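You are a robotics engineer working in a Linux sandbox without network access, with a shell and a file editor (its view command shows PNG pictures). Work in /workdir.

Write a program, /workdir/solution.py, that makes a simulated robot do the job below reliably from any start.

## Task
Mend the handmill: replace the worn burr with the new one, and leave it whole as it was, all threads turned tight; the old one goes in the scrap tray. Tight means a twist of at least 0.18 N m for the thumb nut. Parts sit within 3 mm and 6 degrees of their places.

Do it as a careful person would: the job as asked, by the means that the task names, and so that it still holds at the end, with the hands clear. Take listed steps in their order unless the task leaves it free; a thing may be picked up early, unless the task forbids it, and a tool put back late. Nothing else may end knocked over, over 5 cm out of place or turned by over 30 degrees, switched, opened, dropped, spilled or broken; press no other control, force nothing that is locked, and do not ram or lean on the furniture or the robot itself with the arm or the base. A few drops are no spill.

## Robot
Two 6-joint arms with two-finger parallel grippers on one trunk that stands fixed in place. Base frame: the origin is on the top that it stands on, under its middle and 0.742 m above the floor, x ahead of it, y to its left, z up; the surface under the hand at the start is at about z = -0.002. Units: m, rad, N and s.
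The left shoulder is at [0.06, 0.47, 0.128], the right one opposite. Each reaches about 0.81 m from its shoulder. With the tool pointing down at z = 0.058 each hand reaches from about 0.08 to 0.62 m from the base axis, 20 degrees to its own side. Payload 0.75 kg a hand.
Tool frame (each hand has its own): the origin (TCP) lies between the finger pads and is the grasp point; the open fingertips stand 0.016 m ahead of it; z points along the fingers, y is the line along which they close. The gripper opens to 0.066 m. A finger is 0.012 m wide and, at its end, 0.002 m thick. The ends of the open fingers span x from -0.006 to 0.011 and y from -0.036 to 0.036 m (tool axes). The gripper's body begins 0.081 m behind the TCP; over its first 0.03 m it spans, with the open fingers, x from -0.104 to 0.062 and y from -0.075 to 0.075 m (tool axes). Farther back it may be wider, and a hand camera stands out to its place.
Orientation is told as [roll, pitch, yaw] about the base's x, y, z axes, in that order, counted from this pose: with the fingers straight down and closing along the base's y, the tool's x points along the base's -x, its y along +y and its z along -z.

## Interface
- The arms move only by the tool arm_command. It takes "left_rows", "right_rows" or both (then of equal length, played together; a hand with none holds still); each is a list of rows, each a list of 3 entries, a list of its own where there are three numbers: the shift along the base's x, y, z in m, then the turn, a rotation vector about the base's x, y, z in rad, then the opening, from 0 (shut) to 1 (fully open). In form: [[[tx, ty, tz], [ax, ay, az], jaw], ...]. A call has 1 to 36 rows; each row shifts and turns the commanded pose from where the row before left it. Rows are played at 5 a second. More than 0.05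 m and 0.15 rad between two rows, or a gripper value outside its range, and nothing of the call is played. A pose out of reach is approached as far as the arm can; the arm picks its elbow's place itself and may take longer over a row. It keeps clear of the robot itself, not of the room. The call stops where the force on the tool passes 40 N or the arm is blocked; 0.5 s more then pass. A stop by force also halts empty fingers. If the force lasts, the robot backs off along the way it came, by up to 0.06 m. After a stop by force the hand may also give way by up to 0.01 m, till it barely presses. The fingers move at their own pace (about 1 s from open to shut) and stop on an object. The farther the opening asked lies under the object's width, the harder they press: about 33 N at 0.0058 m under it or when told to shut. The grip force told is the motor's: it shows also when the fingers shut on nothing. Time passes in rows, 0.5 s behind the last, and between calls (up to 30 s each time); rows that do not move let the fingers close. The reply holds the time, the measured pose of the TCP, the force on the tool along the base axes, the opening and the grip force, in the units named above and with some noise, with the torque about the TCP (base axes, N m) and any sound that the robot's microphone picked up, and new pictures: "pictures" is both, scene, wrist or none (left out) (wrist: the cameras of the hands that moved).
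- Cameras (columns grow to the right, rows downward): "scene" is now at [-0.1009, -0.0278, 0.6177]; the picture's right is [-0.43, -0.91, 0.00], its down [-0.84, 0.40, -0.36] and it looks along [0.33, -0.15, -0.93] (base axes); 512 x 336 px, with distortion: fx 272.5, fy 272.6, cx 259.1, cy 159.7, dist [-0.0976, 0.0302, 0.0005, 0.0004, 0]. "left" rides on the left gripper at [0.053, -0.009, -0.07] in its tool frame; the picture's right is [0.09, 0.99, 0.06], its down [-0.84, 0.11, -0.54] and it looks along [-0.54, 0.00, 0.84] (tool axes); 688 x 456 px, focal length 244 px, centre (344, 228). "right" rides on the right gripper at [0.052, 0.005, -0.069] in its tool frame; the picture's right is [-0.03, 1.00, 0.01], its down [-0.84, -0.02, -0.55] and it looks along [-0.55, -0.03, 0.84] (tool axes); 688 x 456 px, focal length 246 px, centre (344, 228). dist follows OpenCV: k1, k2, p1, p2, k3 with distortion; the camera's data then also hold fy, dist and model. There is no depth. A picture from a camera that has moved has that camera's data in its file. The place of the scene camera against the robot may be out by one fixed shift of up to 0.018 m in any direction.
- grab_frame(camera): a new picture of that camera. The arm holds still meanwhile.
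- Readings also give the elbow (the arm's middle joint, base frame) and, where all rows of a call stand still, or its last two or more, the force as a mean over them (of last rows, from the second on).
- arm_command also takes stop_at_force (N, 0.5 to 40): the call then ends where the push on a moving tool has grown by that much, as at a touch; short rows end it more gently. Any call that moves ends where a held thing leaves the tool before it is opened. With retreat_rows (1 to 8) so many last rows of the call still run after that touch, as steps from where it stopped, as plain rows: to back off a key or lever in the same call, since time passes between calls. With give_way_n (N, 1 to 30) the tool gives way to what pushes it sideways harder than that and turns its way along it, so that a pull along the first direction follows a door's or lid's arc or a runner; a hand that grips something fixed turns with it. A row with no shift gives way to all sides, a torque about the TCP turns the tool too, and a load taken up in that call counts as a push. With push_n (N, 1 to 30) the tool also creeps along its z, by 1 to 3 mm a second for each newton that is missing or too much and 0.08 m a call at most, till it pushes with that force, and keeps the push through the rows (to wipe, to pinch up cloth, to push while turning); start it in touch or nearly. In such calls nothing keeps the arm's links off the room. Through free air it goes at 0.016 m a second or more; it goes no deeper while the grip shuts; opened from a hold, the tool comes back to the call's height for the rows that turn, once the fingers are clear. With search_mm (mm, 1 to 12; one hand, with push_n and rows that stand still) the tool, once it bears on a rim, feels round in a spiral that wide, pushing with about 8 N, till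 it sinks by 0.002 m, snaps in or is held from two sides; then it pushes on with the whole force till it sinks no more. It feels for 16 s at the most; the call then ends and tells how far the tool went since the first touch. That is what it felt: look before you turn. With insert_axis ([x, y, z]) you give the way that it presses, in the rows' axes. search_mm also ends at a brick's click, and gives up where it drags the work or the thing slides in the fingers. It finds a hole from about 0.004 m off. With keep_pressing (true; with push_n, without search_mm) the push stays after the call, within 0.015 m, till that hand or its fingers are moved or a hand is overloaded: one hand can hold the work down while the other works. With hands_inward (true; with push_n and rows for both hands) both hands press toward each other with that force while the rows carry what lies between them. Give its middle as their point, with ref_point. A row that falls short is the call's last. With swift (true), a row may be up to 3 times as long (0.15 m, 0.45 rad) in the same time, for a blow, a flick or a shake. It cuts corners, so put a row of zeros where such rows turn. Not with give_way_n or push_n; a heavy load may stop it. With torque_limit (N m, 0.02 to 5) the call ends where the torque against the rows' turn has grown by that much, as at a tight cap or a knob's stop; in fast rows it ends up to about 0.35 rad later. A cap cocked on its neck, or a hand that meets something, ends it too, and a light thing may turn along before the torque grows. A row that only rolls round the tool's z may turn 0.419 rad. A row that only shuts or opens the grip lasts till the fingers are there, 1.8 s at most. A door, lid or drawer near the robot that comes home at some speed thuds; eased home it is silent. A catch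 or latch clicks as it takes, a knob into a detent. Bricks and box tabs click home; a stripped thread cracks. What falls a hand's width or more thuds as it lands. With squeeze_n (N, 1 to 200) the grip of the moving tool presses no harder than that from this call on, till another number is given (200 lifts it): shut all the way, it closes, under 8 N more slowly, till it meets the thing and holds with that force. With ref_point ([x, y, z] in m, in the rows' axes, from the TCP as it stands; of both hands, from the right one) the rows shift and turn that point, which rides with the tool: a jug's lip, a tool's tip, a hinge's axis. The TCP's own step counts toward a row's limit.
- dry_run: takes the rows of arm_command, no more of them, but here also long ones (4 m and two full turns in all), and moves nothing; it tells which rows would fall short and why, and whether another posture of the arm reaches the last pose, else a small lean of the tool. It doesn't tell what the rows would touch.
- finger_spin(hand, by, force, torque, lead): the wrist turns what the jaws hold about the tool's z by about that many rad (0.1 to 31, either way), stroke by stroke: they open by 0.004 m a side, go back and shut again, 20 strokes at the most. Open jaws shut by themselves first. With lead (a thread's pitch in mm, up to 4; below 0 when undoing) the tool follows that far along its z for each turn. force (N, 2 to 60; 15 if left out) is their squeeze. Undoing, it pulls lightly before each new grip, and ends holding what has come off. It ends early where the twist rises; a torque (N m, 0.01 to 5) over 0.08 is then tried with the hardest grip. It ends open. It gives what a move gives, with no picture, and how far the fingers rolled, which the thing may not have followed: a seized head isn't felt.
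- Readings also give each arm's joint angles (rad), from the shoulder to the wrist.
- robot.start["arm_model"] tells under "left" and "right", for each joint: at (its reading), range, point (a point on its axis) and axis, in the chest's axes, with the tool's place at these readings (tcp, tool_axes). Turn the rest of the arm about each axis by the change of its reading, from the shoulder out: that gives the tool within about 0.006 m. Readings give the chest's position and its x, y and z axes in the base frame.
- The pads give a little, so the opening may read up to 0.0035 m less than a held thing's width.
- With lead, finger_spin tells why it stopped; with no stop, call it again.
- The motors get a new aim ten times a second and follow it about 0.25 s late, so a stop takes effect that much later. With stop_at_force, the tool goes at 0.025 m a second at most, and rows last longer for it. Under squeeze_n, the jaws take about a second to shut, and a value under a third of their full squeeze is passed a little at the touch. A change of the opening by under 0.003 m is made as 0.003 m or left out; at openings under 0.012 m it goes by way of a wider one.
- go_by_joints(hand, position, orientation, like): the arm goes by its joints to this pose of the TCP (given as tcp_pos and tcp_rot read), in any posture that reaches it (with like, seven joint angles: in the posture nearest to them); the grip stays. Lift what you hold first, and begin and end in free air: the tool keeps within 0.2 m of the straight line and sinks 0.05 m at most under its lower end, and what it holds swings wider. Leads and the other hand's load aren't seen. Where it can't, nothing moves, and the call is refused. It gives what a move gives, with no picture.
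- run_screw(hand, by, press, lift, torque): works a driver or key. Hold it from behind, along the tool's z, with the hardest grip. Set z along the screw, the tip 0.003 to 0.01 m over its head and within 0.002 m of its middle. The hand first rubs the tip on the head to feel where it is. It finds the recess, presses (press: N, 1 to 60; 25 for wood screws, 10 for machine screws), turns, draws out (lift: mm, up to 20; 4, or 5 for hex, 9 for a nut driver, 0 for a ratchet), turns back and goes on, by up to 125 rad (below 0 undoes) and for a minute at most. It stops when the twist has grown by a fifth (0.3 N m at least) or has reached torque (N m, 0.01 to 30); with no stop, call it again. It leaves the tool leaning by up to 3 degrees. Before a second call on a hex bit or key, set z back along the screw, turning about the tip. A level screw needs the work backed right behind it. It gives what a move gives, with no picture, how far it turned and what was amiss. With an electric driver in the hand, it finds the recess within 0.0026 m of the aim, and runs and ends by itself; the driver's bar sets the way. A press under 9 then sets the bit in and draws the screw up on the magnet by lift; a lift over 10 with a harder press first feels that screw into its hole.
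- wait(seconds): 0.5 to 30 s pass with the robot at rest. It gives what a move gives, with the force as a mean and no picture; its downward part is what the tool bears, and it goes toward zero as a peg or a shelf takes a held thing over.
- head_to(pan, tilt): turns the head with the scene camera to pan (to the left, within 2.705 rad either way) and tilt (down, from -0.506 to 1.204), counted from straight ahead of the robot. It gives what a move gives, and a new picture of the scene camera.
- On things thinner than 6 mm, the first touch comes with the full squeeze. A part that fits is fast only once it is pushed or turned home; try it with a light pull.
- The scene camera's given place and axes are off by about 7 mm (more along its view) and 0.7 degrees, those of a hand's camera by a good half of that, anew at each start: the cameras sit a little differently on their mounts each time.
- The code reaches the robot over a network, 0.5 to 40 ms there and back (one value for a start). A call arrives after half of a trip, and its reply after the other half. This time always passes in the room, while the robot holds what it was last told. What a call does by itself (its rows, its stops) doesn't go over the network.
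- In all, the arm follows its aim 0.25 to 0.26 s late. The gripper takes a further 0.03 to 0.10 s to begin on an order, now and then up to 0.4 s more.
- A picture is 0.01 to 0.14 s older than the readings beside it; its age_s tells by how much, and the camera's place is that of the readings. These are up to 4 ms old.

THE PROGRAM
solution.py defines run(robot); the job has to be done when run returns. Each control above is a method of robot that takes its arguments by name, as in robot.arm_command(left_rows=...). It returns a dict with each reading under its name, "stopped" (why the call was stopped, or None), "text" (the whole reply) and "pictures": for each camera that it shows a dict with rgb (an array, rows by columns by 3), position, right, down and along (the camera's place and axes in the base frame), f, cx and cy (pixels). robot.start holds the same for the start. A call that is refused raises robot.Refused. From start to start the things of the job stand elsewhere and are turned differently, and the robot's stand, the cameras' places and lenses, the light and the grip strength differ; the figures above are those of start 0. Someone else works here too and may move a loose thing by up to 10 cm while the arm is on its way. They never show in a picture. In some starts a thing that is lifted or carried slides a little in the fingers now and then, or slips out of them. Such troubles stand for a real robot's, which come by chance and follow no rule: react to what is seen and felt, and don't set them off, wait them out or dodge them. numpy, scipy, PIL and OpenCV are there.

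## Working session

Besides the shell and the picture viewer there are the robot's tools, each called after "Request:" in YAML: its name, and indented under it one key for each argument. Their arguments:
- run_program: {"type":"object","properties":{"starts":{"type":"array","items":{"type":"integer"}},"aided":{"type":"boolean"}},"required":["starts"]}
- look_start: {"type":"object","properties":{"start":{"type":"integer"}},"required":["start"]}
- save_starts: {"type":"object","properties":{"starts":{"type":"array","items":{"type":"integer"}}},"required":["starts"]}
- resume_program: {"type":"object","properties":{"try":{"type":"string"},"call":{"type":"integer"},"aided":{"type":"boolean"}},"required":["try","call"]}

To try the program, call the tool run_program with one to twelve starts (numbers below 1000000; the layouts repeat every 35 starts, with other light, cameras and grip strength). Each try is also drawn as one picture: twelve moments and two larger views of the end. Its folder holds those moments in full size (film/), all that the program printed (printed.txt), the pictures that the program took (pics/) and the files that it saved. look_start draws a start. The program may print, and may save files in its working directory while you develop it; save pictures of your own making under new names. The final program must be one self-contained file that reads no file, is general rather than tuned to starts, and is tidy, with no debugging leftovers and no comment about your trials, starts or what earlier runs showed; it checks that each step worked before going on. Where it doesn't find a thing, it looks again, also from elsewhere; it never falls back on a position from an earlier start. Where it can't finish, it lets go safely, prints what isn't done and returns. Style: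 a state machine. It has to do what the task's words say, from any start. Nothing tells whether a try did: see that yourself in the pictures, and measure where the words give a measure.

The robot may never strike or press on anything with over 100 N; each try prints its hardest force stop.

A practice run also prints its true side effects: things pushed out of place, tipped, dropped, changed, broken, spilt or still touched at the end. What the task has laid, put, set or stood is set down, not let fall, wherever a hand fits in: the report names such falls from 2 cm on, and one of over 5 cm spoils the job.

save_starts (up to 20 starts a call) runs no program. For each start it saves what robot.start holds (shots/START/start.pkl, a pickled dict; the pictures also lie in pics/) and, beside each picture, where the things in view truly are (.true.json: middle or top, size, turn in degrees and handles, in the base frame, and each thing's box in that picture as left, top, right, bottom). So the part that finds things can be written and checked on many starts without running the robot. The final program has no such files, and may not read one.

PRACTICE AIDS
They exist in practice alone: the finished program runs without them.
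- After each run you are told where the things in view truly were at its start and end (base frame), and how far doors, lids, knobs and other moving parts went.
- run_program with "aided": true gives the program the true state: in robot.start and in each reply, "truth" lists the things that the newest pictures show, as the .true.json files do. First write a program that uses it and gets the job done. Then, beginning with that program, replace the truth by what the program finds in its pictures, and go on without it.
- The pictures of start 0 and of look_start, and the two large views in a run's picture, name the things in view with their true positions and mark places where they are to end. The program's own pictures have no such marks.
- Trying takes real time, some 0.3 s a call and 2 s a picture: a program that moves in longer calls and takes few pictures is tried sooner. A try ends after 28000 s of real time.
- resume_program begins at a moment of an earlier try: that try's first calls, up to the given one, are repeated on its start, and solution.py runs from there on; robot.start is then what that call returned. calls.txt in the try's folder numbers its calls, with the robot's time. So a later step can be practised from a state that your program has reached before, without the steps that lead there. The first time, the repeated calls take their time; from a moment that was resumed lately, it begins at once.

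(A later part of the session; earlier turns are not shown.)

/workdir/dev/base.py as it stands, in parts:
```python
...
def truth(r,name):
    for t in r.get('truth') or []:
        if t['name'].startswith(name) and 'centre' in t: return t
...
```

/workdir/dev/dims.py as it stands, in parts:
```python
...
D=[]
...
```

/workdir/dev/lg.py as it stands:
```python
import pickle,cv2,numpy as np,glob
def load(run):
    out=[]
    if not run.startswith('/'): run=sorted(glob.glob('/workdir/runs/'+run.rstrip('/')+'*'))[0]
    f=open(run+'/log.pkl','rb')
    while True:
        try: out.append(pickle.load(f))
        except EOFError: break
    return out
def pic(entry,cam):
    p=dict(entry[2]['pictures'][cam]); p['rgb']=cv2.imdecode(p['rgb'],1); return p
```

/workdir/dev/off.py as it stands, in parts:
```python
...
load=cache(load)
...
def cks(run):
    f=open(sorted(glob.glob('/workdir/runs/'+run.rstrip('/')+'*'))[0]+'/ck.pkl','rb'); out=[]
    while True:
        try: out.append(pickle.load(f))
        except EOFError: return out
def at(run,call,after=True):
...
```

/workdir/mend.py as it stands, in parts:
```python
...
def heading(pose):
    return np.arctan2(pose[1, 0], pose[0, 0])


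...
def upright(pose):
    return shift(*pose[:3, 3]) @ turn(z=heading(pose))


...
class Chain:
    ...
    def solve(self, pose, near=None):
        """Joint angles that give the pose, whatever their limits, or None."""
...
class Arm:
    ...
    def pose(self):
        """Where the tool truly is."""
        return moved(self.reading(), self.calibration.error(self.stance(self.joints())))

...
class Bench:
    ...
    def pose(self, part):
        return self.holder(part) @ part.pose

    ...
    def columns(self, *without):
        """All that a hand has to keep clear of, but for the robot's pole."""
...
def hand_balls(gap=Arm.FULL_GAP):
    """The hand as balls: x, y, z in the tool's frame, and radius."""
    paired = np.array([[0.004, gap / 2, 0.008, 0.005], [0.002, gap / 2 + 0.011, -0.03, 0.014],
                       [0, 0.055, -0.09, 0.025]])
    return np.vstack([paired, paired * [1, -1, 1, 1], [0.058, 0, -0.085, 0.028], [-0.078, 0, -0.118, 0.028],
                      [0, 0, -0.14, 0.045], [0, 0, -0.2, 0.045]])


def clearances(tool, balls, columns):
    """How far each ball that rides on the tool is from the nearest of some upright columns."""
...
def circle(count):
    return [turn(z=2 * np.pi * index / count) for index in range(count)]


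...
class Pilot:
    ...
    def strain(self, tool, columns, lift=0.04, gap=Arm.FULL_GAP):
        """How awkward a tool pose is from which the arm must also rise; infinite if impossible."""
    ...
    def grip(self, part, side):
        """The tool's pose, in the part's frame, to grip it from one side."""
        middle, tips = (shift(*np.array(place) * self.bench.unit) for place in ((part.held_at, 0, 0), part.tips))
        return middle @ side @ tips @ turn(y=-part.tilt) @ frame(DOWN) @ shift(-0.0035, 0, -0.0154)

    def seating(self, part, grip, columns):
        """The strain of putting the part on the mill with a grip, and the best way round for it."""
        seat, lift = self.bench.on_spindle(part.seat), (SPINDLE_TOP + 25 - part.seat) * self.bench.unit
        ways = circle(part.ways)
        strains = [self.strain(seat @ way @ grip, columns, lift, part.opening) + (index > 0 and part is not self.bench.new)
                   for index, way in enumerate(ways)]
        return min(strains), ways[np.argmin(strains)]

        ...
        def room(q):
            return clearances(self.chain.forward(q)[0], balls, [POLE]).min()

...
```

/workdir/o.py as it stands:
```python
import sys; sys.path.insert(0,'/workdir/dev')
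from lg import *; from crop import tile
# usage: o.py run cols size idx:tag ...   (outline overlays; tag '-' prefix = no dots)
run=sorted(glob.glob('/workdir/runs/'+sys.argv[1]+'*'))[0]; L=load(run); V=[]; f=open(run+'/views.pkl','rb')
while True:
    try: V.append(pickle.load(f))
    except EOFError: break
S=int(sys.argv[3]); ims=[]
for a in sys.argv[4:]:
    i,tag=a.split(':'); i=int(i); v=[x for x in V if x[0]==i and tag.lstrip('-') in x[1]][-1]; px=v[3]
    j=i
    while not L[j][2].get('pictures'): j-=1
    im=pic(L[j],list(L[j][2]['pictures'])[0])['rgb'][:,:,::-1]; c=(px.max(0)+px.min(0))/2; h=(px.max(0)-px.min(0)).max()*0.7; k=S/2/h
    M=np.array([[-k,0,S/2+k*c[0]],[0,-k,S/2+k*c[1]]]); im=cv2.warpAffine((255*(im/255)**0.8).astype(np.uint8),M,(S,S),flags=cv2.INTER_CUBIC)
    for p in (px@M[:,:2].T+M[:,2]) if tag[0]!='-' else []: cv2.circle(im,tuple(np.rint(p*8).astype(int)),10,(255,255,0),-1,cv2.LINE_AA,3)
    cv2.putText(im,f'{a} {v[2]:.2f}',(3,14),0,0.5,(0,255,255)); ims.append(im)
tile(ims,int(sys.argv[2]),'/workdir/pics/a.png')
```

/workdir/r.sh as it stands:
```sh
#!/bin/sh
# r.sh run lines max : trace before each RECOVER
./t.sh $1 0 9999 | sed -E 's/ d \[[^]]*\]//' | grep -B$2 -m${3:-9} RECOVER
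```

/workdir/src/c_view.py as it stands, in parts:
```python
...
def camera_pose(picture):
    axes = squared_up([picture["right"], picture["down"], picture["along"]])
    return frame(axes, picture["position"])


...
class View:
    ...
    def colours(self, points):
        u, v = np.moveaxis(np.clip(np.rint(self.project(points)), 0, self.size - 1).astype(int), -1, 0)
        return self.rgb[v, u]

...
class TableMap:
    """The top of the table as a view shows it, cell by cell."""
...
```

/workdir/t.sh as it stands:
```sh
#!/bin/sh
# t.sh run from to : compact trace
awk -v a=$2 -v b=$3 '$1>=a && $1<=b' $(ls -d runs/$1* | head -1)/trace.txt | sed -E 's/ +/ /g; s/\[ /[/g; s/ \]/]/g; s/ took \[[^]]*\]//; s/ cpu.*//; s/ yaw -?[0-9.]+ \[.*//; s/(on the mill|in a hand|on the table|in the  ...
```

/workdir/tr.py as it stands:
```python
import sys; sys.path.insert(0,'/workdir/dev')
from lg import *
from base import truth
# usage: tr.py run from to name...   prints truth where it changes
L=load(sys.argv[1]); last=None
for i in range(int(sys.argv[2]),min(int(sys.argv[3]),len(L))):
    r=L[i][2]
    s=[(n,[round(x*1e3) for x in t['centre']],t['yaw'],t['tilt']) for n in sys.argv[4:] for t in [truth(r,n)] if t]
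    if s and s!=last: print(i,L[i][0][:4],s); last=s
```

```bash
cd /workdir; ./r.sh 030_start14 8 1; grep '!' runs/030_start14/trace.txt | cut -c1-160; python3 tr.py 030_start14 100 310 crank leaflet | tail -8; ./t.sh 030_start17 0 9999 | grep -E -A3 "INSPECT|ALIGN|CHECK crank" | cut -c1-130; ./t.sh 030_start28 0 9999 | awk '/SCRAP/{p=1} /CHOOSE/{p=0} p' | cut -c1-130; python3 tr.py 030_start28 0 600 scrap
```

```text
121 TAKE crank clock 280.9
123 settle 2 [-6.1 2.7 -0.6 1.5 -0.3 0.5]
125 mill l q0.79 raw [0.9 -1.9 -7.5 0.3 -0.3 0.] unit 0.990
125 crank q0.82 [-0.2 -0.3 0.] r[0.6 1. 1.1] ERR [-1.2 0.2 0.7] yaw -1 tilt 1/1
126 settle 1 [-8.3 -2. 0.1 0.1 -0.2 1.]
127 shut 0.0123 33.4
127 LIFT crank clock 290.3
128 ! ['stopped in row 8 (left hand): the held thing left the tool; the commanded pose is now the measured one']
128 RECOVER crank clock 292.2
128    ! ['stopped in row 8 (left hand): the held thing left the tool; the commanded pose is now the measured one']
129    ! ['heard: thud']
144    ! ['stopped in row 5 (left hand): the force on the tool passed its limit at 47 N (the readings are from after the stop); the commanded pose is now the me
200    ! ['stopped in row 5 (left hand): the force on the tool passed its limit at 43 N (the readings are from after the stop); the commanded pose is now the me
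130 arm_ [('crank', [177, -132, 11], -31.0, 77), ('leaflet', [449, 345, 131], -76.0, 0)]
143 arm_ [('crank', [177, -132, 11], -31.0, 77), ('leaflet', [457, 349, 136], -76.0, 3)]
144 arm_ [('crank', [177, -132, 11], -31.0, 77), ('leaflet', [455, 349, 132], -78.0, 0)]
145 arm_ [('crank', [177, -132, 11], -31.0, 77), ('leaflet', [454, 350, 131], -77.0, 0)]
200 arm_ [('crank', [177, -132, 11], -31.0, 77), ('leaflet', [452, 350, 131], -77.0, 0)]
202 arm_ [('crank', [177, -132, 11], -31.0, 77), ('leaflet', [418, 322, 131], -73.0, 0)]
234 arm_ [('crank', [177, -132, 11], -31.0, 77)]
238 arm_ [('crank', [177, -132, 11], -31.0, 77), ('leaflet', [418, 322, 131], -73.0, 0)]
151 CHECK crank clock 322.3
152 crank q0.83 d [3.3 4.6 0.5 -0.9 1. -3.3] [184.1 280.2 -1.4] r[0.1 -0.2 -19.8] ERR [-2. 0.8 1.7] yaw 1 tilt 0/0
152 CHOOSE crank clock 322.3
152 APPROACH hopper clock 322.3
--
410 ALIGN crank clock 718.8
411 screw False q6 -0.151 twist -0.01 gap 0.0122 [27.5 0.1 -11.3] [0.6 -0.7 6.7]
411 RELEASE crank clock 719.9
412 push [-0.1 0.9 0.8 -0.5 -0. 0.1] F [-1.1 9.8 21.2] h 160.1
414 CHECK crank clock 723.8
415 crank q0.80 d [114.9 -15.7 5. 0.3 1.5 2.7] [-0.5 -0.4 1.1] r[0.8 6.2 2.2] ERR [0. 0.3 -0.2] yaw 1 tilt 6/6
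415 CHOOSE crank clock 723.8
415 APPROACH thumb nut clock 723.8
--
510 INSPECT thumb nut clock 924.0
510 SEEK crank clock 924.0
514 APPROACH crank clock 934.2
518 crank q0.68 d [0.3 -4.7 -5.2 0.1 0.4 -0.2] [-0.5 0.3 -0.1] r[-0.2 0.2 5.4] ERR [0.2 0.3 -0.1] yaw 1 tilt 0/0
--
524 ALIGN crank clock 947.5
525 screw False q6 -0.116 twist 0.78 gap 0.0137 [25.6 0.1 -13.2] [-2.8 -3.9 4.8]
526 screw False q6 -0.151 twist 0.82 gap 0.0137 [25.8 -0.1 -13.2] [-1.4 -5. 4.9]
526 RELEASE crank clock 949.1
--
529 CHECK crank clock 953.3
530 crank q0.70 d [2.9 6.9 0.1 0.2 0.8 0.3] [-0.2 0.2 0.3] r[-0.1 0. 2.4] ERR [-0. 0.1 0.3] yaw 1 tilt 0/0
530 CHOOSE crank clock 953.3
530 APPROACH thumb nut clock 953.3
--
567 INSPECT thumb nut clock 997.0
567 SEEK crank clock 997.0
571 FINISH crank clock 1007.4
572 END
278 SCRAP worn burr clock 550.4
282 tray [180. -96. 17.2] r[0. 0. 0.]
285 worn burr q0.75 d [1.6 2. 4.5 -0.1 0. -0.] [10. 0. 17.7] r[-159. 32.1 36.1] ERR [2. 0.8 -0.4] yaw -1 tilt 0/0
291 settle 6 [-2.1 4.2 -5.3 -0.5 -0.6 -0.5]
292 push [0.4 4. -1.9 0. 0.3 -0.1] F [-0.1 0. 0.8] h 8.2
293 push [-4. 1.3 -9.1 1.2 0.2 -0.1] F [1.2 -0.6 0.5] h 6.0
294 push [-3.4 -0.2 -5.3 0.8 0.4 0.4] F [0.6 0.7 0.2] h 4.0
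295 push [2.1 -0.5 -2.6 0.6 1.1 1.9] F [0.8 -0.6 4.3] h 3.1
296 push [7. 0.8 -4.6 0.8 2.3 4.2] F [-0.2 -1.9 5.7] h 3.0
297 push [13.2 1.5 -1.2 0.9 3.3 6.6] F [-1.2 -2.7 9.] h 2.9
298 push [-1.2 -3.6 4.5 0.4 0.8 1.] F [-1.2 -1.1 -2.9] h 3.8
298 RELEASE worn burr clock 581.6
299 push [-5.6 1. -2.1 -0.6 -1.3 -0.7] F [-0.6 -1.8 -2.7] h 3.2
301 CHECK worn burr clock 585.7
302 worn burr q0.80 d [-2.3 2.7 -24.1 -0.8 2.6 0.2] [179.9 -90.6 2.8] r[-0.2 0.2 -106.3] ERR [2.6 0.4 -0.6] yaw -0 tilt 0/0
305 tray [180. -108. 17.2] r[0. 0. -4.6]
0 star [('scrap', [186, -96, 10], 177.0, 0)]
298 arm_ [('scrap', [185, -105, 10], 174.0, 0)]
```

```bash
cd /workdir
python3 - <<'EOF'
import sys; sys.path.insert(0,'/workdir/dev')
from off import *
L=load('030_start14')
for i in (141,142,143,144,145,199,200):
    r=L[i][2]
    if 'left_tcp_pos' in r: print(i,L[i][0],len(L[i][1].get('left_rows',[])),r['left_tcp_pos'],r['left_tcp_rot'],r['left_ft_force'])
print(truth(L[0][2],'leaflet'))
job,b,v=at('030_start14',1); job,b2,_=at('030_start14',130)
v.pose=b2.scene_error@camera_pose(v.picture)
m=TableMap(v,b2.level+.01); im=cv2.resize(v.colours(m.points)[...,::-1].astype(np.uint8),None,fx=3,fy=3)
for x,y,r,top in b2.columns(): cv2.circle(im,(int(3*(y+.52)/.004),int(3*(x+.08)/.004)),int(3*r/.004),(255,0,0) if top<.1 else (0,0,255))
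s=[i for i in range(128,160) if L[i][0]=='head_to'][0]
im2=cv2.resize(pic(L[s],'scene')['rgb'][...,::-1],None,fx=480/336,fy=480/336)
cv2.imwrite('/workdir/pics/a.png',np.hstack([im[::-1,::-1],im2[:480]]))
EOF
```

```text
141 arm_command 24 [0.2242, 0.3857, 0.3556] [0.038, 0.008, -0.499] [-0.1, -1.1, -2.8]
142 head_to 0 [0.2242, 0.3857, 0.3556] [0.038, 0.008, -0.499] [-0.4, -1.5, -3.1]
143 arm_command 24 [0.4769, 0.5224, 0.2756] [-0.056, -0.136, -2.084] [-6.0, -2.3, 0.2]
144 arm_command 5 [0.4661, 0.5216, 0.2659] [0.022, -0.063, -2.086] [-3.9, -1.3, 0.5]
145 arm_command 4 [0.4669, 0.5226, 0.2998] [0.028, -0.052, -2.084] [-5.6, -0.7, -4.0]
199 arm_command 24 [0.4906, 0.5377, 0.2768] [-0.016, -0.089, -2.079] [-7.6, -2.4, -3.8]
200 arm_command 5 [0.488, 0.538, 0.2708] [0.068, 0.003, -2.096] [-3.9, 0.0, -1.6]
{'name': 'leaflet', 'centre': [0.449, 0.345, 0.131], 'size': [0.432, 0.198, 0.273], 'yaw': -76.0, 'tilt': 0, 'foot_top_z': [-0.005, 0.268]}
```

View /workdir/pics/a.png

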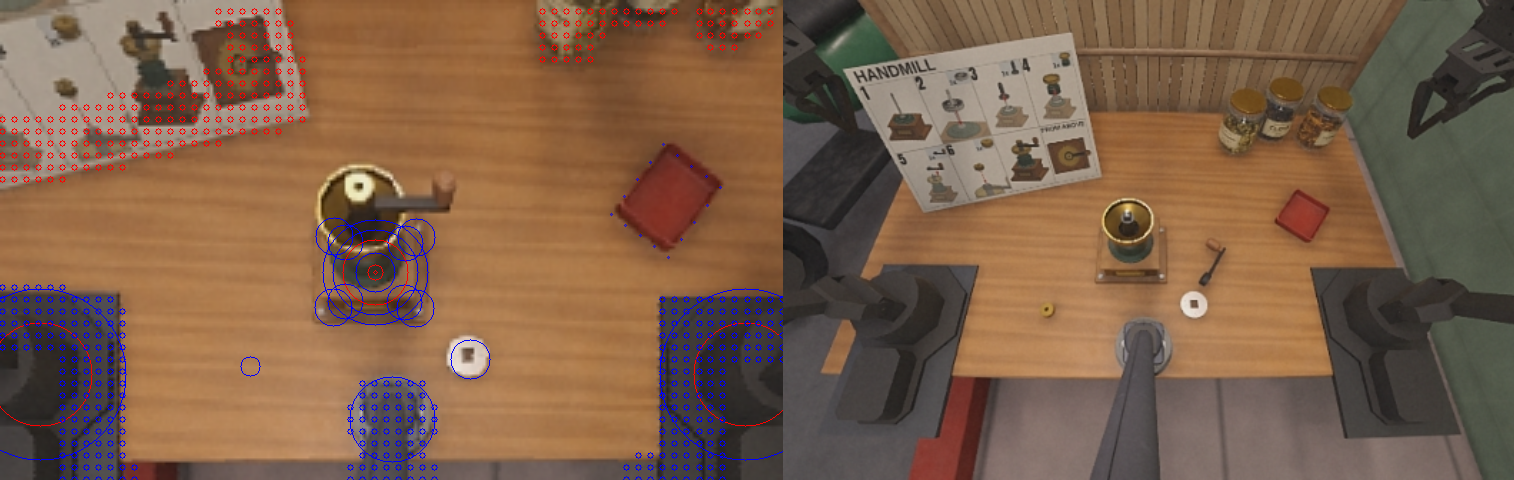

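```bash
cd /workdir && cat > /tmp/g.py <<'EOF'
import sys; sys.path.insert(0,'/workdir/dev')
from off import *
for run in ('030_start20','030_start28','029_start6'):
    c=[c[0] for c in cks(run) if c[1]=='approach' and c[2].part.name=='new burr'][0]
    job,b,v=at(run,c); part=b.new; P=job.pilots['right']; cols=b.columns(part); pose=upright(b.pose(part)); print(run,pose[:3,3]*1e3)
    for side in circle(24):
        g=P.grip(part,side); t=pose@g; balls=hand_balls(part.opening); room=clearances(t,balls,cols); q=P.chain.solve(t)
        if room.min()>-.01: print(round(np.degrees(heading(pose@side)))%360,(room*1e3).astype(int),None if q is None else np.round(q,2).tolist(),round(P.strain(t,cols,.04,part.opening),1),round(P.seating(part,g,cols)[0],1))
EOF
python3 /tmp/g.py
```

```text
030_start20 [   3.5 -339.9   -0.6]
241 [-3  0 21  0 13 61 42 54 49 59] [1.54, 0.05, 2.5, 0.32, 1.23, -2.86] inf 3.6
256 [-4 13 37 -4 14 59 37 57 45 54] [1.67, 0.09, 2.45, 0.23, 1.26, -2.94] inf 3.6
271 [-1 15 53 -3 12 59 45 59 52 62] [1.79, 0.11, 2.42, 0.14, 1.29, -3.02] inf 5.9
286 [-5 17 61 -4 12 58 46 60 67 81] [1.92, 0.12, 2.4, 0.05, 1.3, -3.1] inf 3.4
301 [ -2  15  62  -1  10  51  43  60  78 106] [2.04, 0.12, 2.4, -0.04, 1.3, 3.1] inf 3.2
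316 [  1  15  62  -3  10  47  44  59  79 134] [2.16, 0.11, 2.41, -0.13, 1.29, 3.02] inf 3.5
331 [ -6  17  60   0  11  38  32  57  75 127] [2.29, 0.09, 2.45, -0.22, 1.26, 2.94] inf 3.6
346 [ -1  16  59  -1   1  22  15  54  67 121] [2.41, 0.06, 2.49, -0.31, 1.23, 2.87] inf 3.6
030_start28 [  -5.7 -321.    -1.3]
200 [ 1 -9 -5 45 58 84 42 64 42 63] [1.29, -0.05, 2.64, 0.62, 1.08, -2.64] inf 3.8
215 [ 3  0  5 42 58 94 64 68 58 79] [1.39, 0.02, 2.56, 0.51, 1.14, -2.71] inf inf
230 [ 10  10  23  36  55  97  82  72  73 104] [1.5, 0.07, 2.48, 0.41, 1.2, -2.78] 7.2 6.1
245 [ 17  23  42  29  49  94  85  76  86 130] [1.61, 0.11, 2.41, 0.31, 1.25, -2.86] 4.5 3.5
260 [ 23  36  60  21  42  88  95  78  96 127] [1.72, 0.14, 2.37, 0.21, 1.29, -2.94] 10.9 3.8
275 [ 29  48  75  13  34  82  96  80 102 125] [1.84, 0.16, 2.33, 0.12, 1.32, -3.03] inf 3.8
290 [ 34  52  88   5  27  76  91  81 105 135] [1.95, 0.17, 2.32, 0.02, 1.33, -3.12] inf 3.8
305 [ 38  55  97  -3  20  63  83  81 101 155] [2.07, 0.17, 2.32, -0.07, 1.32, 3.07] inf inf
320 [ 42  57  97  -4  14  52  75  80  96 152] [2.19, 0.16, 2.35, -0.16, 1.31, 2.98] inf 6.1
335 [ 44  59  93   0   9  46  57  77  87 140] [2.3, 0.13, 2.39, -0.26, 1.27, 2.9] inf 3.5
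350 [ 46  56  87  -1   9  33  38  74  77 129] [2.41, 0.09, 2.44, -0.36, 1.23, 2.82] inf 3.8
5 [ 47  51  80  -1   5  14  19  71  67 116] [2.52, 0.05, 2.51, -0.46, 1.17, 2.74] inf 3.8
20 [44 44 72  0 -5 -1  7 66 51 99] [2.63, -0.01, 2.6, -0.56, 1.11, 2.68] inf 3.8
029_start6 [ 165.5 -350.5   -8.3]
153 [ 0 -1  3 35 47 86 67 66 56 42] [0.27, 0.05, 2.55, 0.49, 1.13, -2.75] inf 3.6
168 [-1 10 23 34 47 74 78 70 71 68] [0.38, 0.1, 2.48, 0.38, 1.18, -2.82] inf 3.7
183 [  2  22  43  33  47  62  81  72  83 100] [0.5, 0.14, 2.42, 0.29, 1.23, -2.89] 7.7 3.7
198 [  9  31  60  32  47  57  64  73  92 130] [0.61, 0.17, 2.37, 0.19, 1.27, -2.97] 10.3 5.3
213 [ 15  37  75  29  46  61  39  74  80 120] [0.73, 0.18, 2.34, 0.1, 1.29, -3.06] inf 3.1
228 [ 22  41  85  23  44  71  18  74  71 111] [0.85, 0.19, 2.34, 0.0, 1.3, -3.14] inf 3.3
243 [ 26  43  84  17  38  75  10  74  68 108] [0.96, 0.18, 2.34, -0.09, 1.29, 3.05] inf 3.6
258 [ 29  45  69   9  30  60  21  73  72 109] [1.08, 0.17, 2.37, -0.19, 1.27, 2.97] inf 3.7
273 [ 31  46  60   1  22  43  37  72  80 100] [1.2, 0.14, 2.41, -0.28, 1.23, 2.89] 19.8 3.7
288 [33 47 58 -3 11 24 60 70 67 77] [1.31, 0.1, 2.47, -0.38, 1.18, 2.82] inf 5.3
303 [34 47 64  1 -1  4 47 66 55 63] [1.42, 0.05, 2.55, -0.48, 1.13, 2.75] inf 3.1
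```

```bash
cd /workdir && cp -r src /tmp/src_030 && python3 - <<'EOF'
import sys; sys.path.insert(0,'/workdir/dev')
from dims import D
print([D[s]['new burr']['tilt'] for s in range(35)], D[0]['new burr'])
EOF
for r in 030_start12 030_start13 030_start21 029_start11; do c=$(grep -A6 "APPROACH new burr" runs/$r/trace.txt | grep " new burr on" | head -1 | cut -d' ' -f1); c0=$(grep " cand " runs/$r/trace.txt | sed -n 2p | cut -d' ' -f1); python3 o.py $r 1 300 $c:-new $c0:-cand; cp pics/a.png /tmp/$r.png; done; python3 -c "
import cv2,numpy as np
cv2.imwrite('pics/a.png',np.hstack([cv2.imread('/tmp/'+r+'.png') for r in '030_start12 030_start13 030_start21 029_start11'.split()]))"
```

```text
[0, 0, 0, 0, 0, 0, 0, 0, 0, 0, 0, 0, 0, 0, 0, 0, 0, 0, 0, 0, 0, 0, 0, 0, 0, 0, 0, 0, 0, 0, 0, 0, 0, 0, 0] {'name': 'new burr', 'centre': [0.119, -0.178, 0.005], 'size': [0.054, 0.054, 0.013], 'yaw': -20.0, 'tilt': 0, 'foot_top_z': [-0.002, 0.011]}
```

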